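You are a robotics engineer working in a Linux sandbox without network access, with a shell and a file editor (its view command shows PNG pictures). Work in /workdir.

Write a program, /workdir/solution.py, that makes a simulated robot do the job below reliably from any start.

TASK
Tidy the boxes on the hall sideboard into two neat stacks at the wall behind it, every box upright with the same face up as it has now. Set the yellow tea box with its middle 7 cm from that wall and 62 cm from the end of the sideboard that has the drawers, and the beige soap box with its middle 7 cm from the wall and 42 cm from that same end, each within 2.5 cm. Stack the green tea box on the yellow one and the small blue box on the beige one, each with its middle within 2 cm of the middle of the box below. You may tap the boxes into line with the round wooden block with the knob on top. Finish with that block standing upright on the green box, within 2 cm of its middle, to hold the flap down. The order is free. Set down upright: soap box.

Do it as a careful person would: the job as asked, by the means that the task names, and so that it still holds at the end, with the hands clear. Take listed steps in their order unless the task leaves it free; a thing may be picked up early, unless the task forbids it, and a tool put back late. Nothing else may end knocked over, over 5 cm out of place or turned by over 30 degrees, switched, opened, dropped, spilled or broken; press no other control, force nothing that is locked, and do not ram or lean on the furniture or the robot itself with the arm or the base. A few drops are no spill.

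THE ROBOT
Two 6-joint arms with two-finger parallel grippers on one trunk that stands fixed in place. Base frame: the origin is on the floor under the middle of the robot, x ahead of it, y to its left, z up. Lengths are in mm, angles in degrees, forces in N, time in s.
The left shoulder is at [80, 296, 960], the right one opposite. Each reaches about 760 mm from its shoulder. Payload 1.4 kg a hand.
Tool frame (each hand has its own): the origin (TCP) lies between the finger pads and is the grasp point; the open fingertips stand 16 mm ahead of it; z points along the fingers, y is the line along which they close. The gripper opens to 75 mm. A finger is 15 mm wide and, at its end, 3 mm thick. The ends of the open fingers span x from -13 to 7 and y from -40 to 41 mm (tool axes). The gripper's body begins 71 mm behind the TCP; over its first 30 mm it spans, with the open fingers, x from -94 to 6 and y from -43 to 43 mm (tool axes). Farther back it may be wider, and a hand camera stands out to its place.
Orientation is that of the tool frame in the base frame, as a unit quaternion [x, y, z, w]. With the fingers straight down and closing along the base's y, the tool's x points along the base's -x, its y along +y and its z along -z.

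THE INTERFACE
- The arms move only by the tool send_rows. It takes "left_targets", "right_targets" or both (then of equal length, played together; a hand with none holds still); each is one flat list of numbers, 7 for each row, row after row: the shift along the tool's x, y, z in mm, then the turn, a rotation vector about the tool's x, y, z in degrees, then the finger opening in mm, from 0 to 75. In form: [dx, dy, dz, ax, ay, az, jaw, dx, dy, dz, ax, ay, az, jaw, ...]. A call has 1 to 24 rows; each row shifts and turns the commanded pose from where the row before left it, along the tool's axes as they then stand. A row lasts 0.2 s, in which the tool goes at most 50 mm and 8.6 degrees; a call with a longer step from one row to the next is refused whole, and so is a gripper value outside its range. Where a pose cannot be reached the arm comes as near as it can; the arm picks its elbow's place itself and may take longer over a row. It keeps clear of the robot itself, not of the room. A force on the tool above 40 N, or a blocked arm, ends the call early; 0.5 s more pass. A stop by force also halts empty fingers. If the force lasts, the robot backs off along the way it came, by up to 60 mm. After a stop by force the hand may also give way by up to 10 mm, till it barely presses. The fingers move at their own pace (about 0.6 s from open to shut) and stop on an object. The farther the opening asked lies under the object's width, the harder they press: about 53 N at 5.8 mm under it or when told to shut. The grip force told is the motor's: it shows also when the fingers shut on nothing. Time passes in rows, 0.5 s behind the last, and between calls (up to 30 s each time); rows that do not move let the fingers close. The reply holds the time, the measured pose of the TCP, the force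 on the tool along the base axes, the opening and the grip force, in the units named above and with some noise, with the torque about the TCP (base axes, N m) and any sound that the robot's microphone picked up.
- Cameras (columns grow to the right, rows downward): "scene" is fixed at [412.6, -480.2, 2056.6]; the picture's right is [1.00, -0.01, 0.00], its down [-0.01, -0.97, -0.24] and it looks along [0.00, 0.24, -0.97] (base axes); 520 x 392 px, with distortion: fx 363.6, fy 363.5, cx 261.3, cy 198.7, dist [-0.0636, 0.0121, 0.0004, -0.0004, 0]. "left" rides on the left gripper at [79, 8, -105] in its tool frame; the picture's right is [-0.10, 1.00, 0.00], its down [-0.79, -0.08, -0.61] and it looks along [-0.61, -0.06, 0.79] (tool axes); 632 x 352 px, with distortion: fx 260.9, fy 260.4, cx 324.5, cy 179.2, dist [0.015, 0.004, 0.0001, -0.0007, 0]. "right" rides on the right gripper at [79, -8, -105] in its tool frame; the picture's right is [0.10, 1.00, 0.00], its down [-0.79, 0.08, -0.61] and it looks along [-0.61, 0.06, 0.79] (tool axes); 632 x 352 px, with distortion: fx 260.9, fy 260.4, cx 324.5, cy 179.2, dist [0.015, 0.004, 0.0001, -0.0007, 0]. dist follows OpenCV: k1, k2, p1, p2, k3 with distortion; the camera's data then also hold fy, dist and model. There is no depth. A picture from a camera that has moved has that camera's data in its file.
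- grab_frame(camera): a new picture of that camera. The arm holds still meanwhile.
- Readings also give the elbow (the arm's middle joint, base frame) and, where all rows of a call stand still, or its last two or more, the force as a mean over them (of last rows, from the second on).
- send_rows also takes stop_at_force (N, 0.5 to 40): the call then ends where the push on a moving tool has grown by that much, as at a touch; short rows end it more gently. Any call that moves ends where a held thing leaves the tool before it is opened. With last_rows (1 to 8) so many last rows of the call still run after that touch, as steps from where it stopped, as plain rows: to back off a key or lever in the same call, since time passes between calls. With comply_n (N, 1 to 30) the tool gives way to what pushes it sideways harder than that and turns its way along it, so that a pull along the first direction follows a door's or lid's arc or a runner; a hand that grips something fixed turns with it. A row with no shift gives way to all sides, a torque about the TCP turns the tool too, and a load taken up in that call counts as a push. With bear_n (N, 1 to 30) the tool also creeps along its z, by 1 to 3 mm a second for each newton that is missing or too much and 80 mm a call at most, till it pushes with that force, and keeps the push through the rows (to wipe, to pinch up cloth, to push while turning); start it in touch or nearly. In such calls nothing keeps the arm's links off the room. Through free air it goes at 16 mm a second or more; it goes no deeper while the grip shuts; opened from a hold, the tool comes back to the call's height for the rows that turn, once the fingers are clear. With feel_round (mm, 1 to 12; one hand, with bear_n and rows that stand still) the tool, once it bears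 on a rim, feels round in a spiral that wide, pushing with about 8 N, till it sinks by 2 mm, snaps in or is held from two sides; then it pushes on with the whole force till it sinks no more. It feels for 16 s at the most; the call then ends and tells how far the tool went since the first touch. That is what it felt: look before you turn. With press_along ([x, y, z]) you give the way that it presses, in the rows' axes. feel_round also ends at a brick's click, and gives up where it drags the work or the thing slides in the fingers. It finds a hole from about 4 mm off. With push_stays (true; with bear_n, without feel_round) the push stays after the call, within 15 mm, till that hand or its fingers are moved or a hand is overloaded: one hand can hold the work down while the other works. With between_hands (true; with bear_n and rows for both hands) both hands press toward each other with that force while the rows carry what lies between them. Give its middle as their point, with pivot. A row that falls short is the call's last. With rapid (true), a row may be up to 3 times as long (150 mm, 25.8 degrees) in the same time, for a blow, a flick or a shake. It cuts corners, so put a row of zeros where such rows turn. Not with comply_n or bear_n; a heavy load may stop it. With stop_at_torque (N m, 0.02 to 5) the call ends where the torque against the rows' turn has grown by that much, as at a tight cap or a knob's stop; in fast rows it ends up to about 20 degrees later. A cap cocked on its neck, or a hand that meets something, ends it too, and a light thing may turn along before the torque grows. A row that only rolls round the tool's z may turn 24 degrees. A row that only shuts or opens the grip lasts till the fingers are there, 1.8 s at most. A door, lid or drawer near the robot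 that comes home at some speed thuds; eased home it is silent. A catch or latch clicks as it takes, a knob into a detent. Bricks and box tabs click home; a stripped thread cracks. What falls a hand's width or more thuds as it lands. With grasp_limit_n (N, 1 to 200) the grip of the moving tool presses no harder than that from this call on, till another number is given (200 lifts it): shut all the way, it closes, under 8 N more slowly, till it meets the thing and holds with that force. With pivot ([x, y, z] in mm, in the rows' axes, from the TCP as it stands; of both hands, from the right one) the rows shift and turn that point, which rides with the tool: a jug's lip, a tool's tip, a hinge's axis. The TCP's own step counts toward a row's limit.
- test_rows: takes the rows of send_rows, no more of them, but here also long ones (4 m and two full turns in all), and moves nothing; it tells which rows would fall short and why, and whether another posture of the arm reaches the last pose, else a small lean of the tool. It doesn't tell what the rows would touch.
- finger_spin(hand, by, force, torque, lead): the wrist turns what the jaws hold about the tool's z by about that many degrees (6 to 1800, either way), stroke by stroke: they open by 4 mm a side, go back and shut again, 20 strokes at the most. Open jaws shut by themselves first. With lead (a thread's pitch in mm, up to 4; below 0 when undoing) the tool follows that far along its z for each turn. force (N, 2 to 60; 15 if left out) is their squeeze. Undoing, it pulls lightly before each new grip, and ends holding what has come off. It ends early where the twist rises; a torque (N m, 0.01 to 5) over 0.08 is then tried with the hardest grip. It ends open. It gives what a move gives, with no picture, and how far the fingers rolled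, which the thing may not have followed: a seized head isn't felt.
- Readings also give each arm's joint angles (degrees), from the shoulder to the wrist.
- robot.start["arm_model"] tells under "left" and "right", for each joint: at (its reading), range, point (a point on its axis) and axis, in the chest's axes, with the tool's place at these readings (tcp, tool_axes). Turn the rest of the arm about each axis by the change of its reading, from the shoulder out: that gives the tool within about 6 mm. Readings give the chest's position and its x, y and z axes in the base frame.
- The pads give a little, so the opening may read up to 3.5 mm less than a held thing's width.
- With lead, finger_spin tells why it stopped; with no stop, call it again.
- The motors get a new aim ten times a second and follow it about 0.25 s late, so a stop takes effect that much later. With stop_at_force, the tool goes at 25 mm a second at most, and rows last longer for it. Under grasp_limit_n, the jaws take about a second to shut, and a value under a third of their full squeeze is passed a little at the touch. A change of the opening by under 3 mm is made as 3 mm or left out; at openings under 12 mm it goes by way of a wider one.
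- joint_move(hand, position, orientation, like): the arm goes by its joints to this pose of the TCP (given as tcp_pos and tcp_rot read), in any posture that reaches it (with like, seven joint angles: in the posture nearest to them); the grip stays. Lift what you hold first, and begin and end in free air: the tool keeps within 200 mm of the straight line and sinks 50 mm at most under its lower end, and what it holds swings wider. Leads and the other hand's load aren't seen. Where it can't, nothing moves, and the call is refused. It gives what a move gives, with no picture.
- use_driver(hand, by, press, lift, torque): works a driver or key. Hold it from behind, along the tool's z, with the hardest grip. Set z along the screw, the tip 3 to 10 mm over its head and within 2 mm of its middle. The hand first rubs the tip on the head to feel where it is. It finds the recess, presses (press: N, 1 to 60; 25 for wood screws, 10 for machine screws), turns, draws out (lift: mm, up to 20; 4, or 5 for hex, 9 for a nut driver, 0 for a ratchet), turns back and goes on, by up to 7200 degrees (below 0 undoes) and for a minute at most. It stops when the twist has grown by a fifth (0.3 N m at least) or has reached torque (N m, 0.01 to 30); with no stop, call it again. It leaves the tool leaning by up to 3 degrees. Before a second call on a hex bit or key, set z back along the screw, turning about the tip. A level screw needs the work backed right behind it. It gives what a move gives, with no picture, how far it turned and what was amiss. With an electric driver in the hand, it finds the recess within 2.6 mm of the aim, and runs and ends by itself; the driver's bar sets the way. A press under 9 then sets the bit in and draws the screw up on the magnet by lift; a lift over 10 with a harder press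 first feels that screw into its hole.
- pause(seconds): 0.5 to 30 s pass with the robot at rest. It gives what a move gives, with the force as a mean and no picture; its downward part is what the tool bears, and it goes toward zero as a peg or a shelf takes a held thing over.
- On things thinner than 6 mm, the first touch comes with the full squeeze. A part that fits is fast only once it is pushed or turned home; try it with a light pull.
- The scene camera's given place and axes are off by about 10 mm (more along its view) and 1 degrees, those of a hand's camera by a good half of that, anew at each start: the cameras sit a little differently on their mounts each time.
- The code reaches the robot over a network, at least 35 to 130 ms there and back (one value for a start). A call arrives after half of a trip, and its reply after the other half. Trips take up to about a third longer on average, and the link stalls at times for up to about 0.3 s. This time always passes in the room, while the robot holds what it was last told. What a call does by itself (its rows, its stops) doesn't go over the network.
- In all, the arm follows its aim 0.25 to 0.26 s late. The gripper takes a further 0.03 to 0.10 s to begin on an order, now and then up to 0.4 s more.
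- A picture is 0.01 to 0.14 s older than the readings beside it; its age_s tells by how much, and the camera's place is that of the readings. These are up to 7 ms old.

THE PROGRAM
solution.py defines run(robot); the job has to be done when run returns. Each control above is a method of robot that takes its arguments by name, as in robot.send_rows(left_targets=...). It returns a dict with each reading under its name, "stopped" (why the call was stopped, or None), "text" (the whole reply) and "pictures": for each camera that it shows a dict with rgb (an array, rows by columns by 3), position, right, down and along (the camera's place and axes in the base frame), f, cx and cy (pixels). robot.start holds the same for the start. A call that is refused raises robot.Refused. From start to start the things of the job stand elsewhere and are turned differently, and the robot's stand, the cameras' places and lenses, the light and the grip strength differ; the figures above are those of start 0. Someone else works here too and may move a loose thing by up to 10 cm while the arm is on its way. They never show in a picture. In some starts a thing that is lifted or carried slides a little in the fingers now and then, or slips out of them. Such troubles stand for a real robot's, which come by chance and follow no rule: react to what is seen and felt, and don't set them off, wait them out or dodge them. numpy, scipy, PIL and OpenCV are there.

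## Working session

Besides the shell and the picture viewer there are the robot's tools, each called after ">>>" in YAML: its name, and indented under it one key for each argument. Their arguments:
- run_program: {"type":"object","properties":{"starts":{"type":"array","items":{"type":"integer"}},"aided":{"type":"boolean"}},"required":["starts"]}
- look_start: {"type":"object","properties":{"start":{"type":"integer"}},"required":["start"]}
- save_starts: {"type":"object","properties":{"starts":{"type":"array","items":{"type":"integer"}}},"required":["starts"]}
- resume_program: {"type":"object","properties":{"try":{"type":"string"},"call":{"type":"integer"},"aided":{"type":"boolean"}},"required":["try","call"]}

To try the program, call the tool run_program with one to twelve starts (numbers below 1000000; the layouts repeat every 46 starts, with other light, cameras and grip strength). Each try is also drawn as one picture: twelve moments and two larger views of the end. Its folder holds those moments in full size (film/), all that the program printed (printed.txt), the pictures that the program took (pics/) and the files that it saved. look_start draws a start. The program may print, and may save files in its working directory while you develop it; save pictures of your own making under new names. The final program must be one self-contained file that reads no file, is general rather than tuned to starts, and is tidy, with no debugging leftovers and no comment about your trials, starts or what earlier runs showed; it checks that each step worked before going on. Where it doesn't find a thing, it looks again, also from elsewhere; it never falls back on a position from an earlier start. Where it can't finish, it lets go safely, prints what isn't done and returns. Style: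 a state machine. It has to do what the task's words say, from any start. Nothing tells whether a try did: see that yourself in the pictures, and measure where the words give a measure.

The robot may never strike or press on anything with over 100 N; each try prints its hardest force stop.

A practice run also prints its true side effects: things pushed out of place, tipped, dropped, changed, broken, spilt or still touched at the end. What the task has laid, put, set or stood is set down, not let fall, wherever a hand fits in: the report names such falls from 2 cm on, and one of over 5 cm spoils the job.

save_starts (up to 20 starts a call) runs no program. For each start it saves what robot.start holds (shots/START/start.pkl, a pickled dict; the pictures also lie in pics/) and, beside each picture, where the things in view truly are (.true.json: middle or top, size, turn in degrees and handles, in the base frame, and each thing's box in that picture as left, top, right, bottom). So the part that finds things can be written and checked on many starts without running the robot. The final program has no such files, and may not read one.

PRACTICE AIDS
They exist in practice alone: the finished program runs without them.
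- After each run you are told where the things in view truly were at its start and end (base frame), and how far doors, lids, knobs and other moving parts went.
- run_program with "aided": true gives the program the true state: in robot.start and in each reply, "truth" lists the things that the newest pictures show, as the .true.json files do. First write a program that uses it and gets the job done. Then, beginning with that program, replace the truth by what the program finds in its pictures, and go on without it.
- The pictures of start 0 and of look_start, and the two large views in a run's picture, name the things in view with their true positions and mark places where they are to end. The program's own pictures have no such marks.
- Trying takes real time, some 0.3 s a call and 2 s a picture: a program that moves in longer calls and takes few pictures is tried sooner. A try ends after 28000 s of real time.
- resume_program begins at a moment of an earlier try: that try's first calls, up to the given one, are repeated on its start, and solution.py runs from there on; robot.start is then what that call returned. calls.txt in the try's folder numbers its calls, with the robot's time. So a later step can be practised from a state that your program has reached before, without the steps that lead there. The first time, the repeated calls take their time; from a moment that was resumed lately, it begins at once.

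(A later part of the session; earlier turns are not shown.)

>>> run_program:
  starts: [24,7,1,3,4,5,8,9,10,32]
  aided: true

```text
start 24: the program ran to its end; ended at 425 s after 245 calls; force stops 0; side effects: none; picture: runs/012_start24/film.png
truly, at the start (base frame, mm): camomile box middle [509.0, -263.0, 926.0], turned -180.0 degrees; hall sideboard top [580.0, -100.0, 890.0], turned -180.0 degrees; mint tea box middle [505.0, -173.0, 926.0], turned -180.0 degrees; laundry soap bar middle [432.0, 87.0, 920.0], turned -90.0 degrees; dye box middle [503.0, 142.0, 940.0], turned -90.0 degrees; grater pusher middle [566.0, -55.0, 941.0], turned -159.0 degrees; hall bulb drawer middle [515.0, 200.0, 731.0], slid to 0.0 (shut 0.0, open 210.0); moth paper box middle [473.0, -359.0, 560.0], turned -92.0 degrees; moth paper box middle [532.0, -354.0, 560.0], turned -91.0 degrees; hall cupboard left door middle [406.0, -202.0, 482.0], turned to 0.0 degrees (shut 0.0, open 105.0)
truly, at the end (base frame, mm): camomile box middle [727.0, -161.0, 926.0], turned -180.0 degrees; hall sideboard top [580.0, -100.0, 890.0], turned -180.0 degrees; mint tea box middle [725.0, -162.0, 998.0], turned 180.0 degrees; laundry soap bar middle [716.0, 36.0, 920.0], turned -1.0 degrees; dye box middle [717.0, 36.0, 1000.0], turned -2.0 degrees; grater pusher middle [725.0, -164.0, 1085.0], turned -142.0 degrees; hall bulb drawer middle [515.0, 200.0, 731.0], slid to 0.0 (shut 0.0, open 210.0)
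truly, parts that move: hall bulb drawer slides from 0 (shut) to 210 (open) mm: 0 at the start, 0 to 0 on the way, 0 at the end; hall cupboard left door turns from 0 (shut) to 105 (open) degrees: 0 at the start, 0 to 0 on the way, 0 at the end
blue* SLID@47[-1.3  7.6 -1.7] soap blue gree* yell gree bloc* bloc t=424.8

start 7: the program ran to its end; ended at 404 s after 225 calls; force stops 0; side effects: none; picture: runs/012_start7/film.png
truly, at the start (base frame, mm): camomile box middle [482.0, -200.0, 926.0], turned -180.0 degrees; hall sideboard top [530.0, 0.0, 890.0], turned -180.0 degrees; mint tea box middle [475.0, 25.0, 926.0], turned -180.0 degrees; laundry soap bar middle [527.0, 185.0, 920.0], turned -90.0 degrees; dye box middle [480.0, 256.0, 940.0], turned -90.0 degrees; grater pusher middle [365.0, -63.0, 941.0], turned -176.0 degrees; hall bulb drawer middle [465.0, 300.0, 731.0], slid to 0.0 (shut 0.0, open 210.0); moth paper box middle [423.0, -259.0, 560.0], turned -92.0 degrees; moth paper box middle [482.0, -254.0, 560.0], turned -91.0 degrees; hall linen drawer middle [465.0, 300.0, 498.0], slid to 0.0 (shut 0.0, open 210.0); hall cupboard left door middle [356.0, -102.0, 482.0], turned to 0.0 degrees (shut 0.0, open 105.0); hall cupboard right door middle [356.0, -402.0, 482.0], turned to 0.0 degrees (shut 0.0, open 105.0)
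truly, at the end (base frame, mm): camomile box middle [670.0, -61.0, 926.0], turned -178.0 degrees; hall sideboard top [530.0, 0.0, 890.0], turned -180.0 degrees; mint tea box middle [668.0, -62.0, 998.0], turned -179.0 degrees; laundry soap bar middle [668.0, 139.0, 920.0], turned 0.0 degrees; dye box middle [665.0, 139.0, 1000.0], turned 1.0 degrees; grater pusher middle [664.0, -61.0, 1085.0], turned -164.0 degrees; hall bulb drawer middle [465.0, 300.0, 731.0], slid to 0.0 (shut 0.0, open 210.0)
truly, parts that move: hall bulb drawer slides from 0 (shut) to 210 (open) mm: 0 at the start, 0 to 0 on the way, 0 at the end; hall linen drawer slides from 0 (shut) to 210 (open) mm: 0 at the start, 0 to 0 on the way, 0 at the end; hall cupboard left door turns from 0 (shut) to 105 (open) degrees: 0 at the start, 0 to 0 on the way, 0 at the end; hall cupboard right door turns from 0 (shut) to 105 (open) degrees: 0 at the start, 0 to 0 on the way, 0 at the end
blue* soap* soap blue yell bloc* gree bloc t=403.4

start 1: the program ran to its end; ended at 389 s after 248 calls; force stops 0; side effects: none; picture: runs/012_start1/film.png
truly, at the start (base frame, mm): camomile box middle [463.0, -68.0, 926.0], turned -180.0 degrees; hall sideboard top [530.0, 100.0, 890.0], turned -180.0 degrees; mint tea box middle [464.0, 39.0, 926.0], turned -180.0 degrees; laundry soap bar middle [568.0, 265.0, 920.0], turned -90.0 degrees; dye box middle [454.0, 349.0, 940.0], turned -90.0 degrees; grater pusher middle [360.0, 231.0, 941.0], turned 31.0 degrees; hall bulb drawer middle [465.0, 400.0, 731.0], slid to 0.0 (shut 0.0, open 210.0); hall cupboard right door middle [356.0, -302.0, 482.0], turned to 0.0 degrees (shut 0.0, open 105.0); hall linen drawer middle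 [465.0, 400.0, 498.0], slid to 0.0 (shut 0.0, open 210.0)
truly, at the end (base frame, mm): camomile box middle [677.0, 39.0, 926.0], turned 180.0 degrees; hall sideboard top [530.0, 100.0, 890.0], turned -180.0 degrees; mint tea box middle [676.0, 38.0, 998.0], turned 180.0 degrees; laundry soap bar middle [704.0, 240.0, 920.0], turned -1.0 degrees; dye box middle [689.0, 239.0, 1000.0], turned 179.0 degrees; grater pusher middle [671.0, 34.0, 1085.0], turned 61.0 degrees
truly, parts that move: hall bulb drawer slides from 0 (shut) to 210 (open) mm: 0 at the start, 0 to 0 on the way, 0 at the end; hall cupboard right door turns from 0 (shut) to 105 (open) degrees: 0 at the start, 0 to 0 on the way, 0 at the end; hall linen drawer slides from 0 (shut) to 210 (open) mm: 0 at the start, 0 to 0 on the way, 0 at the end; hall light switch turns from -8 (shut) to 8 (open) degrees: 8 at the start, 8 to 8 on the way, 8 at the end
soap* soap SLID@60? SLID@66? blue* blue SLID@121[1.2 0.3 6.2] SLID@127[  5.2   7.5 -31.8] MOVED@131 gree* yell gree bloc t=388.7

start 3: the program ran to its end; ended at 374 s after 227 calls; force stops 0; side effects: none; picture: runs/012_start3/film.png
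truly, at the start (base frame, mm): camomile box middle [475.0, -276.0, 926.0], turned -180.0 degrees; hall sideboard top [530.0, -100.0, 890.0], turned -180.0 degrees; mint tea box middle [468.0, -194.0, 926.0], turned -180.0 degrees; laundry soap bar middle [506.0, 22.0, 920.0], turned -90.0 degrees; dye box middle [466.0, 165.0, 940.0], turned -90.0 degrees; grater pusher middle [429.0, -95.0, 941.0], turned 158.0 degrees; hall bulb drawer middle [465.0, 200.0, 731.0], slid to 0.0 (shut 0.0, open 210.0); hall cupboard right door middle [356.0, -502.0, 482.0], turned to 0.0 degrees (shut 0.0, open 105.0); hall linen drawer middle [465.0, 200.0, 498.0], slid to 0.0 (shut 0.0, open 210.0)
truly, at the end (base frame, mm): camomile box middle [673.0, -161.0, 926.0], turned -180.0 degrees; hall sideboard top [530.0, -100.0, 890.0], turned -180.0 degrees; mint tea box middle [672.0, -163.0, 998.0], turned 180.0 degrees; laundry soap bar middle [679.0, 42.0, 920.0], turned 1.0 degrees; dye box middle [681.0, 41.0, 1000.0], turned 1.0 degrees; grater pusher middle [675.0, -165.0, 1085.0], turned 145.0 degrees; hall bulb drawer middle [465.0, 200.0, 731.0], slid to 0.0 (shut 0.0, open 210.0)
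truly, parts that move: hall bulb drawer slides from 0 (shut) to 210 (open) mm: 0 at the start, 0 to 0 on the way, 0 at the end; hall cupboard right door turns from 0 (shut) to 105 (open) degrees: 0 at the start, 0 to 0 on the way, 0 at the end; hall linen drawer slides from 0 (shut) to 210 (open) mm: 0 at the start, 0 to 0 on the way, 0 at the end
blue* soap blue bloc* gree* yell gree bloc t=373.9

start 4: the program ran to its end; ended at 370 s after 225 calls; force stops 0; side effects: none; picture: runs/012_start4/film.png
truly, at the start (base frame, mm): camomile box middle [467.0, -172.0, 926.0], turned -180.0 degrees; hall sideboard top [530.0, 0.0, 890.0], turned -180.0 degrees; mint tea box middle [451.0, -74.0, 926.0], turned -180.0 degrees; laundry soap bar middle [519.0, 272.0, 920.0], turned -90.0 degrees; dye box middle [455.0, 261.0, 940.0], turned -90.0 degrees; grater pusher middle [367.0, 131.0, 941.0], turned 58.0 degrees; hall bulb drawer middle [465.0, 300.0, 731.0], slid to 0.0 (shut 0.0, open 210.0); moth paper box middle [423.0, -259.0, 560.0], turned -92.0 degrees; moth paper box middle [482.0, -254.0, 560.0], turned -91.0 degrees; hall linen drawer middle [465.0, 300.0, 498.0], slid to 0.0 (shut 0.0, open 210.0); hall cupboard left door middle [356.0, -102.0, 482.0], turned to 0.0 degrees (shut 0.0, open 105.0); hall cupboard right door middle [356.0, -402.0, 482.0], turned to 0.0 degrees (shut 0.0, open 105.0)
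truly, at the end (base frame, mm): camomile box middle [676.0, -60.0, 926.0], turned -180.0 degrees; hall sideboard top [530.0, 0.0, 890.0], turned -180.0 degrees; mint tea box middle [676.0, -60.0, 998.0], turned -179.0 degrees; laundry soap bar middle [685.0, 137.0, 920.0], turned 0.0 degrees; dye box middle [689.0, 137.0, 1000.0], turned 1.0 degrees; grater pusher middle [674.0, -61.0, 1085.0], turned 30.0 degrees
truly, parts that move: hall bulb drawer slides from 0 (shut) to 210 (open) mm: 0 at the start, 0 to 0 on the way, 0 at the end; hall linen drawer slides from 0 (shut) to 210 (open) mm: 0 at the start, 0 to 0 on the way, 0 at the end; hall cupboard left door turns from 0 (shut) to 105 (open) degrees: 0 at the start, 0 to 0 on the way, 0 at the end; hall cupboard right door turns from 0 (shut) to 105 (open) degrees: 0 at the start, 0 to 0 on the way, 0 at the end
blue* soap* soap blue gree* yell gree bloc t=369.8

start 5: the program ran to its end; ended at 371 s after 220 calls; force stops 0; side effects: none; picture: runs/012_start5/film.png
truly, at the start (base frame, mm): camomile box middle [459.0, -133.0, 926.0], turned -180.0 degrees; hall sideboard top [530.0, 100.0, 890.0], turned -180.0 degrees; mint tea box middle [477.0, -9.0, 926.0], turned -180.0 degrees; laundry soap bar middle [390.0, 254.0, 920.0], turned -90.0 degrees; dye box middle [478.0, 380.0, 940.0], turned -90.0 degrees; grater pusher middle [430.0, 99.0, 941.0], turned -16.0 degrees; hall bulb drawer middle [465.0, 400.0, 731.0], slid to 0.0 (shut 0.0, open 210.0); hall cupboard right door middle [356.0, -302.0, 482.0], turned to 0.0 degrees (shut 0.0, open 105.0); hall linen drawer middle [465.0, 400.0, 498.0], slid to 0.0 (shut 0.0, open 210.0)
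truly, at the end (base frame, mm): camomile box middle [675.0, 39.0, 926.0], turned 179.0 degrees; hall sideboard top [530.0, 100.0, 890.0], turned -180.0 degrees; mint tea box middle [674.0, 40.0, 998.0], turned 180.0 degrees; laundry soap bar middle [672.0, 245.0, 920.0], turned 0.0 degrees; dye box middle [672.0, 246.0, 1000.0], turned -180.0 degrees; grater pusher middle [671.0, 40.0, 1085.0], turned -42.0 degrees; hall bulb drawer middle [465.0, 400.0, 731.0], slid to 0.0 (shut 0.0, open 210.0)
truly, parts that move: hall bulb drawer slides from 0 (shut) to 210 (open) mm: 0 at the start, 0 to 0 on the way, 0 at the end; hall cupboard right door turns from 0 (shut) to 105 (open) degrees: 0 at the start, 0 to 0 on the way, 0 at the end; hall linen drawer slides from 0 (shut) to 210 (open) mm: 0 at the start, 0 to 0 on the way, 0 at the end; hall light switch turns from -8 (shut) to 8 (open) degrees: 8 at the start, 8 to 8 on the way, 8 at the end
soap* MOVED@24 (approach>WITHDRAW@24) soap blue* blue gree* yell gree bloc t=370.7

start 8: the program ran to its end; ended at 407 s after 238 calls; force stops 0; side effects: none; picture: runs/012_start8/film.png
truly, at the start (base frame, mm): camomile box middle [470.0, -208.0, 926.0], turned -180.0 degrees; hall sideboard top [530.0, 0.0, 890.0], turned -180.0 degrees; mint tea box middle [488.0, -84.0, 926.0], turned -180.0 degrees; laundry soap bar middle [567.0, 215.0, 920.0], turned -90.0 degrees; dye box middle [488.0, 249.0, 940.0], turned -90.0 degrees; grater pusher middle [439.0, 10.0, 941.0], turned 46.0 degrees; hall bulb drawer middle [465.0, 300.0, 731.0], slid to 0.0 (shut 0.0, open 210.0); moth paper box middle [423.0, -259.0, 560.0], turned -92.0 degrees; moth paper box middle [482.0, -254.0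, 560.0], turned -91.0 degrees; hall linen drawer middle [465.0, 300.0, 498.0], slid to 0.0 (shut 0.0, open 210.0); hall cupboard left door middle [356.0, -102.0, 482.0], turned to 0.0 degrees (shut 0.0, open 105.0); hall cupboard right door middle [356.0, -402.0, 482.0], turned to 0.0 degrees (shut 0.0, open 105.0)
truly, at the end (base frame, mm): camomile box middle [676.0, -58.0, 926.0], turned -179.0 degrees; hall sideboard top [530.0, 0.0, 890.0], turned -180.0 degrees; mint tea box middle [674.0, -60.0, 998.0], turned -180.0 degrees; laundry soap bar middle [676.0, 141.0, 920.0], turned 1.0 degrees; dye box middle [675.0, 141.0, 1000.0], turned 1.0 degrees; grater pusher middle [673.0, -60.0, 1085.0], turned 57.0 degrees
truly, parts that move: hall bulb drawer slides from 0 (shut) to 210 (open) mm: 0 at the start, 0 to 0 on the way, 0 at the end; hall linen drawer slides from 0 (shut) to 210 (open) mm: 0 at the start, 0 to 0 on the way, 0 at the end; hall cupboard left door turns from 0 (shut) to 105 (open) degrees: 0 at the start, 0 to 0 on the way, 0 at the end; hall cupboard right door turns from 0 (shut) to 105 (open) degrees: 0 at the start, 0 to 0 on the way, 0 at the end; hall light switch turns from -8 (shut) to 8 (open) degrees: 8 at the start, 8 to 8 on the way, 8 at the end
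blue* soap* soap blue gree* yell gree bloc t=406.6

start 9: the program ran to its end; ended at 400 s after 226 calls; force stops 0; side effects: none; picture: runs/012_start9/film.png
truly, at the start (base frame, mm): camomile box middle [479.0, -204.0, 926.0], turned -180.0 degrees; hall sideboard top [530.0, 0.0, 890.0], turned -180.0 degrees; mint tea box middle [467.0, -63.0, 926.0], turned -180.0 degrees; laundry soap bar middle [473.0, 31.0, 920.0], turned -90.0 degrees; dye box middle [486.0, 235.0, 940.0], turned -90.0 degrees; grater pusher middle [551.0, 58.0, 941.0], turned 59.0 degrees; hall bulb drawer middle [465.0, 300.0, 731.0], slid to 0.0 (shut 0.0, open 210.0); moth paper box middle [423.0, -259.0, 560.0], turned -92.0 degrees; moth paper box middle [482.0, -254.0, 560.0], turned -91.0 degrees; hall linen drawer middle [465.0, 300.0, 498.0], slid to 0.0 (shut 0.0, open 210.0); hall cupboard left door middle [356.0, -102.0, 482.0], turned to 0.0 degrees (shut 0.0, open 105.0); hall cupboard right door middle [356.0, -402.0, 482.0], turned to 0.0 degrees (shut 0.0, open 105.0)
truly, at the end (base frame, mm): camomile box middle [676.0, -58.0, 926.0], turned -178.0 degrees; hall sideboard top [530.0, 0.0, 890.0], turned -180.0 degrees; mint tea box middle [676.0, -58.0, 998.0], turned -178.0 degrees; laundry soap bar middle [680.0, 140.0, 920.0], turned 0.0 degrees; dye box middle [681.0, 141.0, 1000.0], turned 1.0 degrees; grater pusher middle [678.0, -65.0, 1085.0], turned 67.0 degrees
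truly, parts that move: hall bulb drawer slides from 0 (shut) to 210 (open) mm: 0 at the start, 0 to 0 on the way, 0 at the end; hall linen drawer slides from 0 (shut) to 210 (open) mm: 0 at the start, 0 to 0 on the way, 0 at the end; hall cupboard left door turns from 0 (shut) to 105 (open) degrees: 0 at the start, 0 to 0 on the way, 0 at the end; hall cupboard right door turns from 0 (shut) to 105 (open) degrees: 0 at the start, 0 to 0 on the way, 0 at the end; hall light switch turns from -8 (shut) to 8 (open) degrees: 8 at the start, 8 to 8 on the way, 8 at the end
blue* soap blue gree* yell gree bloc* bloc t=399.9

start 10: the program ran to its end; ended at 324 s after 204 calls; force stops 0; side effects: none; picture: runs/012_start10/film.png
truly, at the start (base frame, mm): camomile box middle [451.0, -263.0, 926.0], turned -180.0 degrees; hall sideboard top [530.0, -50.0, 890.0], turned -180.0 degrees; mint tea box middle [459.0, -130.0, 926.0], turned -180.0 degrees; laundry soap bar middle [391.0, 181.0, 920.0], turned -90.0 degrees; dye box middle [460.0, 208.0, 940.0], turned -90.0 degrees; grater pusher middle [401.0, -24.0, 941.0], turned -87.0 degrees; hall bulb drawer middle [465.0, 250.0, 731.0], slid to 0.0 (shut 0.0, open 210.0); hall cupboard right door middle [356.0, -452.0, 482.0], turned to 0.0 degrees (shut 0.0, open 105.0); hall linen drawer middle [465.0, 250.0, 498.0], slid to 0.0 (shut 0.0, open 210.0)
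truly, at the end (base frame, mm): camomile box middle [672.0, -108.0, 926.0], turned -179.0 degrees; hall sideboard top [530.0, -50.0, 890.0], turned -180.0 degrees; mint tea box middle [672.0, -107.0, 998.0], turned 180.0 degrees; laundry soap bar middle [682.0, 87.0, 920.0], turned 0.0 degrees; dye box middle [689.0, 85.0, 1000.0], turned 0.0 degrees; grater pusher middle [675.0, -104.0, 1085.0], turned -99.0 degrees; hall bulb drawer middle [465.0, 250.0, 731.0], slid to 0.0 (shut 0.0, open 210.0)
truly, parts that move: hall bulb drawer slides from 0 (shut) to 210 (open) mm: 0 at the start, 0 to 0 on the way, 0 at the end; hall cupboard right door turns from 0 (shut) to 105 (open) degrees: 0 at the start, 0 to 0 on the way, 0 at the end; hall linen drawer slides from 0 (shut) to 210 (open) mm: 0 at the start, 0 to 0 on the way, 0 at the end
blue* soap blue gree* yell gree bloc t=323.7

start 32: the program ran to its end; ended at 392 s after 227 calls; force stops 0; side effects: none; picture: runs/012_start32/film.png
truly, at the start (base frame, mm): camomile box middle [520.0, -97.0, 926.0], turned -180.0 degrees; hall sideboard top [580.0, 50.0, 890.0], turned -180.0 degrees; mint tea box middle [534.0, -9.0, 926.0], turned -180.0 degrees; laundry soap bar middle [409.0, 100.0, 920.0], turned -90.0 degrees; dye box middle [527.0, 283.0, 940.0], turned -90.0 degrees; grater pusher middle [609.0, 80.0, 941.0], turned 26.0 degrees; hall bulb drawer middle [515.0, 350.0, 731.0], slid to 0.0 (shut 0.0, open 210.0); hall cupboard right door middle [406.0, -352.0, 482.0], turned to 0.0 degrees (shut 0.0, open 105.0); hall linen drawer middle [515.0, 350.0, 498.0], slid to 0.0 (shut 0.0, open 210.0)
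truly, at the end (base frame, mm): camomile box middle [720.0, -9.0, 926.0], turned -179.0 degrees; hall sideboard top [580.0, 50.0, 890.0], turned -180.0 degrees; mint tea box middle [719.0, -11.0, 998.0], turned -179.0 degrees; laundry soap bar middle [717.0, 191.0, 920.0], turned 0.0 degrees; dye box middle [714.0, 191.0, 1000.0], turned -1.0 degrees; grater pusher middle [719.0, -16.0, 1085.0], turned 49.0 degrees
truly, parts that move: hall bulb drawer slides from 0 (shut) to 210 (open) mm: 0 at the start, 0 to 0 on the way, 0 at the end; hall cupboard right door turns from 0 (shut) to 105 (open) degrees: 0 at the start, 0 to 0 on the way, 0 at the end; hall linen drawer slides from 0 (shut) to 210 (open) mm: 0 at the start, 0 to 0 on the way, 0 at the end; hall light switch turns from -8 (shut) to 8 (open) degrees: 8 at the start, 8 to 8 on the way, 8 at the end
soap blue* blue gree* yell gree bloc* bloc t=391.6
```

```bash
cd /workdir && cat > seg.sh <<'E'
grep -v chk runs/$1/out.txt | awk -F'[][ ]+' "\$2>=$2 && \$2<=$3" | cut -c1-${4:-170}
E
chmod +x seg.sh; ./seg.sh 012_start1 52 76; ./seg.sh 012_start1 119 137;  python replay.py 012_start1 55:loc 60:held 66:held 121:held 127:held 72:loc
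```

```text
[ 52  80.2]    go l 10 [608.6 263.1 922.1] err [-0.4 -0.7  2.1] F [-8.4, 0.7, -0.6] w 75.0 0.1
[ 53  80.2]    loc l sc0.86 n181 soap0.82 e[-0.1  1.9  0. ] y-1 tilt 0/0
[ 54  81.8]    go l 4 [607.  263.8 917.7] err [-0.1 -1.2 -2.4] F [1.2, -0.9, 0.4] w 75.0 0.2
[ 55  84.0]    go l 2 [607.4 264.3 918. ] err [ 0.3 -0.7 -2.1] F [3.1, -0.2, 1.3] w 41.8 30.7
[ 55  84.0] GRASP -> LIFT 
[ 56  85.8]    go l 6 [612.1 263.7 947.3] err [ 5.2 -0.6 12.2] F [3.8, -0.7, 1.2] w 41.8 31.2
[ 57  87.3]    go l 5 [612.2 263.6 947.2] err [ 5.3 -0.7 12.2] F [2.0, 0.7, -0.5] w 41.8 31.1
[ 58  88.9]    go l 5 [612.3 263.9 946.7] err [ 5.1 -0.4 11.4] F [-2.8, 0.2, -0.2] w 41.8 30.6
[ 59  90.5]    go l 5 [612.1 263.8 946.4] err [ 4.8 -0.4 10.8] F [-3.7, 0.0, 0.6] w 41.8 30.9
[ 59  90.5] LIFT -> CARRY 
[ 60  90.5]    held sc0.20 n76 None
[ 60  90.5]    loc l sc0.89 n81  e[ 5.4  1.7 29.1] y0 tilt 2/0
[ 62  94.2]    go l 12 [692.5 237.2 946.9] err [ 6.5  1.2 11.8] F [-7.9, 0.2, -0.4] w 41.8 30.6
[ 63  95.8]    go l 5 [692.7 237.3 947.1] err [ 6.7  1.3 12. ] F [-7.0, 0.7, -0.4] w 41.8 30.8
[ 64  97.3]    go l 5 [692.7 237.3 947. ] err [ 6.5  1.3 11.7] F [-2.5, 0.4, 0.0] w 41.8 30.3
[ 65  98.9]    go l 5 [692.8 236.8 946.6] err [ 6.5  0.8 11.2] F [-5.2, 0.4, 1.7] w 41.8 30.7
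[ 65  98.9] CARRY -> CARRY True [686.2 236.2 890. ] grip[-0.1  0.  27.7] p42
[ 66  98.9]    held sc0.23 n82 None
[ 66  98.9]    loc l sc0.88 n76  e[ 4.3 -1.  29.2] y0 tilt 2/0
[ 67  98.9] CARRY -> SET_DOWN True [686.2 236.2 890. ] grip[-0.1  0.  27.7] p42
[ 68 101.3]    go l 5 [693.2 236.6 947.8] err [ 6.9  0.6 12.3] F [1.0, -0.4, 1.7] w 41.8 30.9
[ 69 102.9]    go l 5 [693.3 236.5 947. ] err [ 6.8  0.5 11.5] F [-8.4, 1.2, 0.4] w 41.8 31.0
[ 70 104.4]    go l 5 [693.2 236.3 946.9] err [ 6.7  0.3 11.3] F [-7.1, 1.1, 0.7] w 41.8 30.8
[ 71 106.6]    go l 8 [697.  235.8 945.7] err [10.5 -0.1 24.4] F [-5.3, 1.0, 4.0] w 41.8 30.2
[ 72 109.6]    go l 12 [697.4 236.6 946.3] err [11.2  0.7 31.5] F [-4.9, 0.1, 2.3] w 41.8 30.6
[ 73 112.7]    go l 13 [697.7 237.8 945.9] err [11.5  1.9 35.1] F [-10.1, 1.3, -0.1] w 41.8 30.7
[ 73 112.7] SET_DOWN -> RELEASE 
[ 74 114.3]    go l 2 [691.8 237.  931.2] err [ 5.6  1.  20. ] F [-0.4, 1.3, 3.0] w 74.8 0.1
[ 75 117.2]    go l 12 [618.1 237.5 992.8] err [ 0.4  0.6 -5.8] F [0.4, 1.1, -0.8] w 74.8 0.0
[ 76 117.2]    loc l sc0.89 n204 soap0.88 e[3.5 0.5 0. ] y-0 tilt 0/0
[ 76 117.2] RELEASE -> WITHDRAW 
[120 186.0]    go l 19 [ 599.1  239.9 1022.1] err [-0.9  0.1  0.8] F [0.0, -1.1, -0.3] w 25.2 12.4
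[120 186.0] CARRY -> CARRY True [691.2 238.9 950. ] grip[-0.2 -0.5 53.2] p32
[121 186.0]    held sc0.75 n84 [ 1.2  0.5  0.3  0.4  6.2 -0.8]
[121 186.0]    loc l sc0.85 n88  e[-1.   0.8 15.8] y0 tilt 6/4
[123 189.7]    go l 11 [ 595.8  239.9 1017.1] err [-1.4 -0.4 -4.5] F [-0.1, -0.8, -2.2] w 25.2 11.7
[123 189.7] CARRY -> CARRY True [687.2 238.9 950. ] grip[ 1.  -0.  53.5] p38
[124 189.7]    held sc0.77 n88 [ 0.5 -0.2  0.1 -0.2  3.6  0.3]
[124 189.7]    loc l sc0.87 n97  e[-0.2  3.1 18.8] y-0 tilt 3/1
[126 192.8]    go l 8 [ 683.8  237.7 1020.3] err [-4.9 -1.  -1.4] F [7.0, -0.6, 4.2] w 25.5 12.4
[126 192.8] CARRY -> CARRY True [687.2 238.9 950. ] grip[ 1.5 -0.2 53.6] p42
[127 192.8]    held sc0.80 n133 [  5.2   0.3   7.5  -0.4 -31.8   0.8]
[127 192.8]    loc l sc0.75 n70  e[1.  4.1 6.4] y-1 tilt 30/37
[129 198.5]    go l 21 [ 605.9  241.  1024.1] err [-0.9  0.7 -5.1] F [-4.9, 1.6, -2.5] w 25.2 12.7
[129 198.5] CARRY -> CARRY True [691.2 238.9 950. ] grip[ 6.7  0.1 61.2] p10
[130 198.5]    held sc0.77 n133 [ 1.9  0.  -1.7  0.   0.8 -0.1]
[130 198.5]    loc l sc0.28 n71  e[-1.4  0.4  5. ] y-1 tilt 0/9
[131 198.5]    MOVED soap e[-10.9   0.9   0. ] y-1 tilt 0/0 | blue e[-1.4  0.4  5. ] y-1 tilt 0/9 | yell e[-0.7  0.7  0. ] y-0 tilt 0/0 | gree e[-0.8  1.   0. ] y-0 tilt 
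[132 201.7]    go l 9 [ 711.5  236.3 1030.3] err [-0.3 -0.6  2.9] F [-1.6, -0.7, 1.1] w 25.2 11.9
[132 201.7] CARRY -> CARRY True [703.3 237.1 950. ] grip[ 8.6  0.1 59.5] p11
[133 201.7]    held sc0.77 n132 [ 0.1  0.  -0.   0.1  0.  -0. ]
[133 201.7]    loc l nofit  e[-1.9  2.7  6.3] y-1 tilt 0/9
[134 201.7] CARRY -> SET_DOWN True [703.3 237.1 950. ] grip[ 8.7  0.1 59.4] p11
[135 204.2]    go l 6 [ 711.7  236.  1020. ] err [-0.3 -0.9  6.6] F [-1.6, -0.8, 0.3] w 25.2 11.7
[136 206.2]    go l 7 [ 712.1  235.5 1019.2] err [ 0.  -1.3 11.9] F [0.1, 2.1, -0.2] w 25.2 12.4
[137 208.2]    go l 7 [ 712.7  235.8 1018.8] err [ 0.6 -1.  15.5] F [-1.7, 0.2, 1.6] w 25.2 12.2
[137 208.2] SET_DOWN -> RELEASE 
```

View /workdir/pics/a.png

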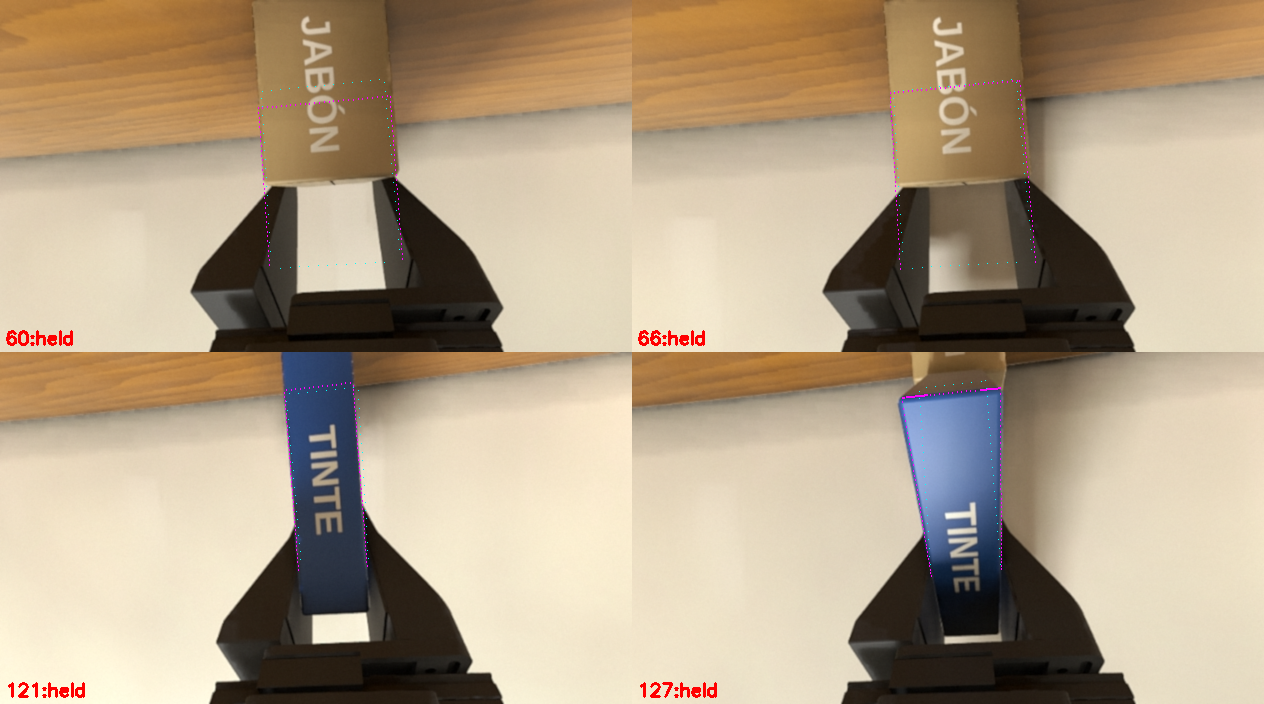

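```bash
cd /workdir && wc -l src/* && cat src/00_head.py src/10_geometry.py src/20_world.py src/30_kinematics.py
```

```text
   17 src/00_head.py
  122 src/10_geometry.py
  135 src/20_world.py
  108 src/30_kinematics.py
  361 src/40_planner.py
  216 src/50_vision.py
  120 src/60_scene.py
  210 src/70_arm.py
  324 src/80_machine.py
 1613 total
"""Tidy the boxes on the hall sideboard into two stacks at the wall.

A state machine picks and places one thing at a time. The things are found by
fitting their outlines to the pictures; the same fits calibrate the arms. A
planner chooses hand, grip and route, and first sets a thing aside where it is
in the way or has to be turned. Lengths are in mm, angles in degrees.
"""
import itertools
from dataclasses import dataclass, field
from enum import Enum, auto
from functools import cached_property

import cv2
import numpy as np
from scipy.spatial import ConvexHull
from scipy.spatial.transform import Rotation


# ------------------------------------------------------------------ geometry

X, Y, Z = np.eye(3)
inv = np.linalg.inv
norm = np.linalg.norm


def spin(axis, angle):
    """Poses turned by the given angles about axis 0, 1 or 2."""
    angle = np.radians(angle)
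    i, j = (axis + 1) % 3, (axis + 2) % 3
    pose = np.tile(np.eye(4), np.shape(angle) + (1, 1))
    pose[..., i, i] = pose[..., j, j] = np.cos(angle)
    pose[..., j, i] = np.sin(angle)
    pose[..., i, j] = -pose[..., j, i]
    return pose


def shift(offset):
    """Poses shifted by the given offsets."""
    pose = np.tile(np.eye(4), np.shape(offset)[:-1] + (1, 1))
    pose[..., :3, 3] = offset
    return pose


def standing(place, yaw=0.0):
    return shift(place) @ spin(2, yaw)


def pointing(place, yaw, pitch):
    """Tool pose whose fingers point `pitch` below the level and close level."""
    return standing(place, yaw) @ spin(1, 90.0 + np.asarray(pitch))


def place_of(pose):
    return pose[..., :3, 3]


def yaw_of(pose):
    return np.degrees(np.arctan2(-pose[..., 0, 1], pose[..., 1, 1]))


def tilt_of(pose):
    return np.degrees(np.arccos(np.clip(pose[2, 2], -1, 1)))


def wrap(angle, period=360.0):
    return (angle + period / 2) % period - period / 2


def apply(pose, points):
    return points @ np.swapaxes(pose[..., :3, :3], -1, -2) + pose[..., None, :3, 3]


def nudge(pose, twist):
    """The pose shifted by twist[:3] and turned about its origin by twist[3:]."""
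    moved = shift(twist[:3]) @ pose
    moved[:3, :3] = Rotation.from_rotvec(twist[3:], degrees=True).as_matrix() @ pose[:3, :3]
    return moved


def twist_between(start, end):
    """The twist that nudges one pose into the other."""
    turn = Rotation.from_matrix(end[:3, :3] @ start[:3, :3].T).as_rotvec(degrees=True)
    return np.r_[place_of(end) - place_of(start), turn]


def line(start, end, step=10.0):
    """Poses along the straight way between two poses."""
    twist = twist_between(start, end)
    count = int(max(norm(twist[:3]), 4 * norm(twist[3:])) / step) + 2
    return np.array([nudge(start, twist * t) for t in np.linspace(0, 1, count)])


def block_distance(points, half, rounding=0.0):
    """Signed distance from a centred block whose upright edges may be rounded."""
    x, y, z = (abs(points[..., i]) - half[i] for i in range(3))
    x, y = x + rounding, y + rounding
    flat = np.hypot(np.maximum(x, 0), np.maximum(y, 0)) + np.minimum(np.maximum(x, y), 0) - rounding
    return np.hypot(np.maximum(flat, 0), np.maximum(z, 0)) + np.minimum(np.maximum(flat, z), 0)


def corners(low, high):
    return np.array(list(itertools.product(*zip(low, high))), float)


def lathe(profile):
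    angles = np.radians(np.arange(0, 360, 15))
    return [(r * np.cos(a), r * np.sin(a), z) for r, z in profile for a in angles]


class Solid:
    """The convex hull of some points."""

    def __init__(self, points, creased=True):
        points = np.asarray(points, float)
        hull = ConvexHull(points)
        faces = hull.equations
        edges = [(np.delete(hull.simplices[i], k), i, j)
                 for i, around in enumerate(hull.neighbors) for k, j in enumerate(around)
                 if i < j and faces[i, :3] @ faces[j, :3] < 0.9999]
        self.planes = np.unique(faces.round(6), axis=0)
        self.ends = points[[edge[0] for edge in edges]]
        self.sides = faces[[edge[1:] for edge in edges]]
        self.sharp = creased & ((self.sides[:, 0, :3] * self.sides[:, 1, :3]).sum(1) < 0.5)

    def visible_edges(self, eye):
        facing = self.sides[..., :3] @ eye + self.sides[..., 3]
        rim = (facing[:, 0] > 0) != (facing[:, 1] > 0)
        crease = self.sharp & (facing.min(1) > 0.08 * norm(eye - self.ends.mean(1), axis=1))
        return self.ends[rim | crease]

    def hides(self, eye, points, grow):
        """Which lines of sight from the eye to the points pass through the solid."""
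        a = self.planes[:, :3] @ eye + self.planes[:, 3] - grow
        b = points @ self.planes[:, :3].T + self.planes[:, 3] - grow
        cut = a / np.where(abs(a - b) < 1e-9, 1e-9, a - b)
        enter = np.where(a > b, cut, 0).max(1)
        leave = np.where(a > b, 1, np.where(a > 0, -1, np.where(b > 0, cut, 1))).min(1)
        return enter < leave - 1e-6


# ------------------------------------------------------ the things and the room

TOP = 890.0                         # height of the sideboard's top
DEPTH, LENGTH = 420.0, 1120.0       # its size, from the wall and from the drawer end
FROM_WALL = 70.0                    # where the middle of a stack belongs
PLACE_TOLERANCE, STACK_TOLERANCE = 25.0, 20.0


@dataclass(eq=False)
class Thing:
    """A loose thing. Its pose is the middle of its foot, with x along its length."""
    name: str
    size: tuple
    mass: float                     # kg
    colour: tuple                   # of its top against the wood: log R/G, log B/G, log light
    opening: float                  # of the fingers round it
    squeeze: float
    backs: tuple                    # grip points: how far short of its middle ...
    heights: tuple                  # ... and how high
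    from_end: float = None          # its goal: so far from the drawer end ...
    support: "Thing" = None         # ... or on this thing
    pose: np.ndarray = None
    accepted: bool = False          # it was in place when last seen
    cornered = True
    spins = (0.0, 180.0)
    skews = (0.0, -12.0, 12.0, -24.0, 24.0)

    def __post_init__(self):
        self.half = np.array(self.size) / 2
        self.corners = corners(self.half * (-1, -1, 0), self.half * (1, 1, 2))
        self.solids = [Solid(self.corners)]
        self.waist = self.size[1]
        self.face_height = self.size[2]

    def shape_distance(self, points):
        return block_distance(points - self.half * Z, self.half)

    def distance(self, points):
        return self.shape_distance((points - place_of(self.pose)) @ self.pose[:3, :3])

    def skin(self):
        """Points round its sides."""
        along = np.linspace(-1, 1, int(self.size[0] / 20) + 2)
        rim = [(a, b) for a in along for b in (-1, 1)] + [(-1, 0), (1, 0)]
        return np.array([(a, b, c) for a, b in rim for c in (0, 1)]) * self.half

    def face(self):
        """Points on the face that is seen from above."""
        x, y = np.meshgrid(*(np.arange(4 - half, half - 3, 4) for half in self.half[:2]))
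        points = np.c_[x.ravel(), y.ravel(), np.full(x.size, self.face_height)]
        return points[self.shape_distance(points - 15 * Z) < -3]

    def middle(self):
        return place_of(self.pose) + self.pose[:3, 2] * self.half[2]

    def height(self):
        return apply(self.pose, self.corners)[:, 2].max()

    def bears(self, other):
        """Whether the other thing stands on this one."""
        foot = place_of(other.pose)
        return other is not self and foot[2] > self.height() - 10 and self.distance(foot) < 5


class Block(Thing):
    """The round wooden block, which is held by its knob."""
    cornered = False
    spins = tuple(np.arange(0.0, 360.0, 15.0))
    skews = (0.0,)

    def __post_init__(self):
        super().__post_init__()
        self.solids = [Solid(lathe(profile), creased=False) for profile in (
            [(28, 0), (29, 3), (29, 50), (11, 60)],
            [(12.5, 55), (12.5, 88)],
            [(11, 81), (17.5, 91), (17, 96), (10, 102)])]
        self.waist = 30.0
        self.face_height = 55.0

    def shape_distance(self, points):
        return np.minimum(block_distance(points - 27 * Z, (29, 29, 27), 29),
                          block_distance(points - 78 * Z, (17.5, 17.5, 24), 17.5))

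    def skin(self):
        return np.array(lathe([(29, 0), (29, 50)]))[::2]


def things_of_the_job():
    """The things, in the order in which they are best put in place."""
    soap = Thing("beige soap box", (92, 42, 60), 0.25, (-0.24, 0.37, 0.65), 75, 30,
                 (0, 10, 20, 28), (30, 38, 45, 51), from_end=420)
    blue = Thing("small blue box", (66, 26, 100), 0.03, (-0.68, 1.09, 0.05), 58, 15,
                 (0, 10, 18), (52, 64, 75, 85), support=soap)
    yellow = Thing("yellow tea box", (120, 62, 72), 0.05, (-0.24, -0.5, 0.44), 75, 15,
                   (0, 14, 28, 40), (34, 43, 51, 60), from_end=620)
    green = Thing("green tea box", (120, 62, 72), 0.05, (-0.88, 0.04, 0.13), 75, 15,
                  (0, 14, 28, 40), (34, 43, 51, 60), support=yellow)
    block = Block("wooden block", (58, 58, 102), 0.14, (-0.17, 0.29, 0.59), 68, 25,
                  (0,), (72, 78, 84), support=green)
    return [soap, blue, yellow, green, block]


class Room:
    """The sideboard, the walls round it and the robot's own stand."""

    def __init__(self, wall, end):
        self.wall, self.end = wall, end

    def distance(self, points):
        x, y = points[..., 0], points[..., 1]
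        walls = np.minimum(self.wall - x, np.minimum(self.end - y, y - self.end + LENGTH + 100))
        top = block_distance(points - (self.wall, self.end, 0), (DEPTH, LENGTH, TOP))
        return np.minimum.reduce([walls, top, block_distance(points, (185, 420, 925))])

    def goal(self, thing):
        """Where the middle of the thing's foot belongs."""
        below = thing.support
        if below is None:
            return np.array([self.wall - FROM_WALL, self.end - thing.from_end, TOP])
        foot = place_of(below.pose) if self.in_place(below) else self.goal(below)
        return foot + below.size[2] * Z

    def miss(self, thing):
        return norm((thing.middle() - self.goal(thing))[:2])

    def in_place(self, thing):
        """Whether the thing stands upright at its goal, with some tolerance to spare."""
        if thing.pose is None or thing.support and not self.in_place(thing.support):
            return False
        spare = 1.5 if thing.accepted else 4.5
        tolerance = STACK_TOLERANCE if thing.support else PLACE_TOLERANCE
        return (self.miss(thing) < tolerance - spare and tilt_of(thing.pose) < 10
                and abs(thing.pose[2, 3] - self.goal(thing)[2]) < 10)


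# -------------------------------------------------------------------- the arms

UPPER_ARM, FOREARM, WRIST = 264.0, np.hypot(245.0, 60.0), 74.0
ELBOW_CRANK = np.degrees(np.arctan2(60.0, 245.0))
FLANGE_TO_TCP = np.array([44.0, 0.0, 166.2])
JOINT_LOW = np.array([-148.0, -88.0, 2.0, -88.0, 12.0, -118.0])
JOINT_HIGH = np.array([173.0, 118.0, 175.0, 88.0, 168.0, 118.0])
# Sections of a finger in tool axes: z, x of its back, thickness.
FINGER = ((16, -13, 3), (4, -19, 5), (-10, -30, 8), (-25, -45, 15), (-45, -73, 24), (-62, -94, 28))


def hand_balls(opening):
    """Balls (x, y, z, radius) that fill the hand, with the clearance that each part needs."""
    balls = [(x, side * (opening + thick) / 2, min(z, 14.5), thick / 2)
             for z, back, thick in FINGER for side in (-1, 1)
             for x in np.linspace(back + thick / 2, 7 - thick / 2, 3)]
    balls += [(x, y, -78, 16) for x in (-82, -44, -6) for y in (-38, -13, 13, 38)]
    balls += [(-44, 0, z, 42) for z in (-120, -160, -200)]
    balls += [(30, 0, -112, 18), (55, 0, -112, 18), (83, -8, -110, 23), (83, 8, -110, 23)]
    return np.array(balls, float)


class Kinematics:
    """An arm's geometry and what is known about its errors.

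    The errors are six joint offsets, a shift of the shoulder, a shift of the hand
    and a twist of its camera. Joint angles are always those that the motors read.
    """
    PRIOR = np.array([1.5, 1.5, 1.5, 4.5, 2.5, 1.5, 20, 20, 15, 6, 4, 8, 5, 5, 5, 1, 1, 1])

    def __init__(self, name, mount):
        self.name = name
        self.side = -1 if name == "left" else 1
        self.shoulder = np.array([60.0, -300.0 * self.side, 960.0])
        self.mount = mount
        self.errors = np.zeros(len(self.PRIOR))
        self.covariance = np.diag(self.PRIOR ** 2)
        self.home = self.inverse(pointing((275, -300 * self.side, 1075), 0, 40))[0]

    def chain(self, joints):
        """Poses of the elbow, the wrist and the tool of the ideal arm."""
        a, b, c, d, e, f = np.moveaxis(joints, -1, 0)
        elbow = (standing(self.shoulder, self.side * a) @ shift(20 * X)
                 @ spin(1, b) @ shift(UPPER_ARM * Z))
        wrist = elbow @ spin(1, c) @ shift((-60, 0, 245))
        tool = (wrist @ spin(1, d) @ shift(WRIST * Z) @ spin(0, self.side * (e - 90))
                @ spin(2, self.side * f) @ shift(FLANGE_TO_TCP))
        return elbow, wrist, tool

    def inverse(self, tool):
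        """Joint angles of the ideal arm, and by how much it could still stretch."""
        axes = tool[..., :3, :3]
        x, y, z = np.moveaxis(place_of(tool) - axes @ FLANGE_TO_TCP - self.shoulder, -1, 0)
        swing = np.arctan2(y, x)
        cos, sin = np.cos(swing)[..., None], np.sin(swing)[..., None]
        outward = cos * axes[..., 0, :] + sin * axes[..., 1, :]
        across = cos * axes[..., 1, :] - sin * axes[..., 0, :]
        dip = np.arctan2(outward[..., 2], axes[..., 2, 2]) % (2 * np.pi)
        out, up = np.hypot(x, y) - 20 - WRIST * np.sin(dip), z - WRIST * np.cos(dip)
        span = np.hypot(out, up)
        bend = np.arccos(np.clip((span ** 2 - UPPER_ARM ** 2 - FOREARM ** 2)
                                 / (2 * UPPER_ARM * FOREARM), -1, 1))
        lean = np.arctan2(out, up) - np.arctan2(FOREARM * np.sin(bend),
                                                UPPER_ARM + FOREARM * np.cos(bend))
        joints = np.degrees(np.stack([
            self.side * swing, lean, bend, dip - lean - bend,
            -self.side * np.arcsin(np.clip(across[..., 2], -1, 1)),
            self.side * np.arctan2(across[..., 0], across[..., 1])], -1))
        return joints + (0, 0, ELBOW_CRANK, -ELBOW_CRANK, 90, 0), UPPER_ARM + FOREARM - span

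    def tool_at(self, joints, errors=None):
        errors = self.errors if errors is None else errors
        return shift(errors[6:9]) @ self.chain(joints + errors[:6])[2] @ shift(errors[9:12])

    def camera_at(self, joints, errors=None):
        errors = self.errors if errors is None else errors
        return self.tool_at(joints, errors) @ nudge(self.mount, errors[12:])

    def solve(self, tool):
        """Joint angles that truly bring the tool to a pose, and the stretch left."""
        joints, slack = self.inverse(shift(-self.errors[6:9]) @ tool @ shift(-self.errors[9:12]))
        return joints - self.errors[:6], slack

    def joints_for(self, tool):
        return self.solve(tool)[0]

    def strain(self, tool, margin=1.0):
        """A cost that grows toward the limits of the arm and is infinite within a margin of them."""
        joints, slack = self.solve(tool)
        play = np.minimum(joints - JOINT_LOW, JOINT_HIGH - joints).min(-1)
        cost = 4 * np.exp(-np.maximum(slack, 0) / 14) + 3 * np.exp(-np.maximum(play, 0) / 6)
        return np.where((slack > 6 * margin) & (play > 3 * margin), cost, np.inf)

    def balls(self, tool, opening):
        """Centres and radii of balls that fill the hand and the forearm."""
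        hand = hand_balls(opening)
        elbow, wrist, _ = self.chain(self.joints_for(tool) + self.errors[:6])
        share = np.linspace(0, 1, 5)[:, None]
        forearm = (place_of(elbow)[..., None, :] * share
                   + place_of(wrist)[..., None, :] * (1 - share) + self.errors[6:9])
        return (np.concatenate([apply(tool, hand[:, :3]), forearm], -2),
                np.r_[hand[:, 3], np.full(5, 50.0)])

    def distance(self, points):
        """Distance from this arm while it waits at home."""
        return block_distance(points - (130, -300 * self.side, 1180), (170, 90, 200))
```

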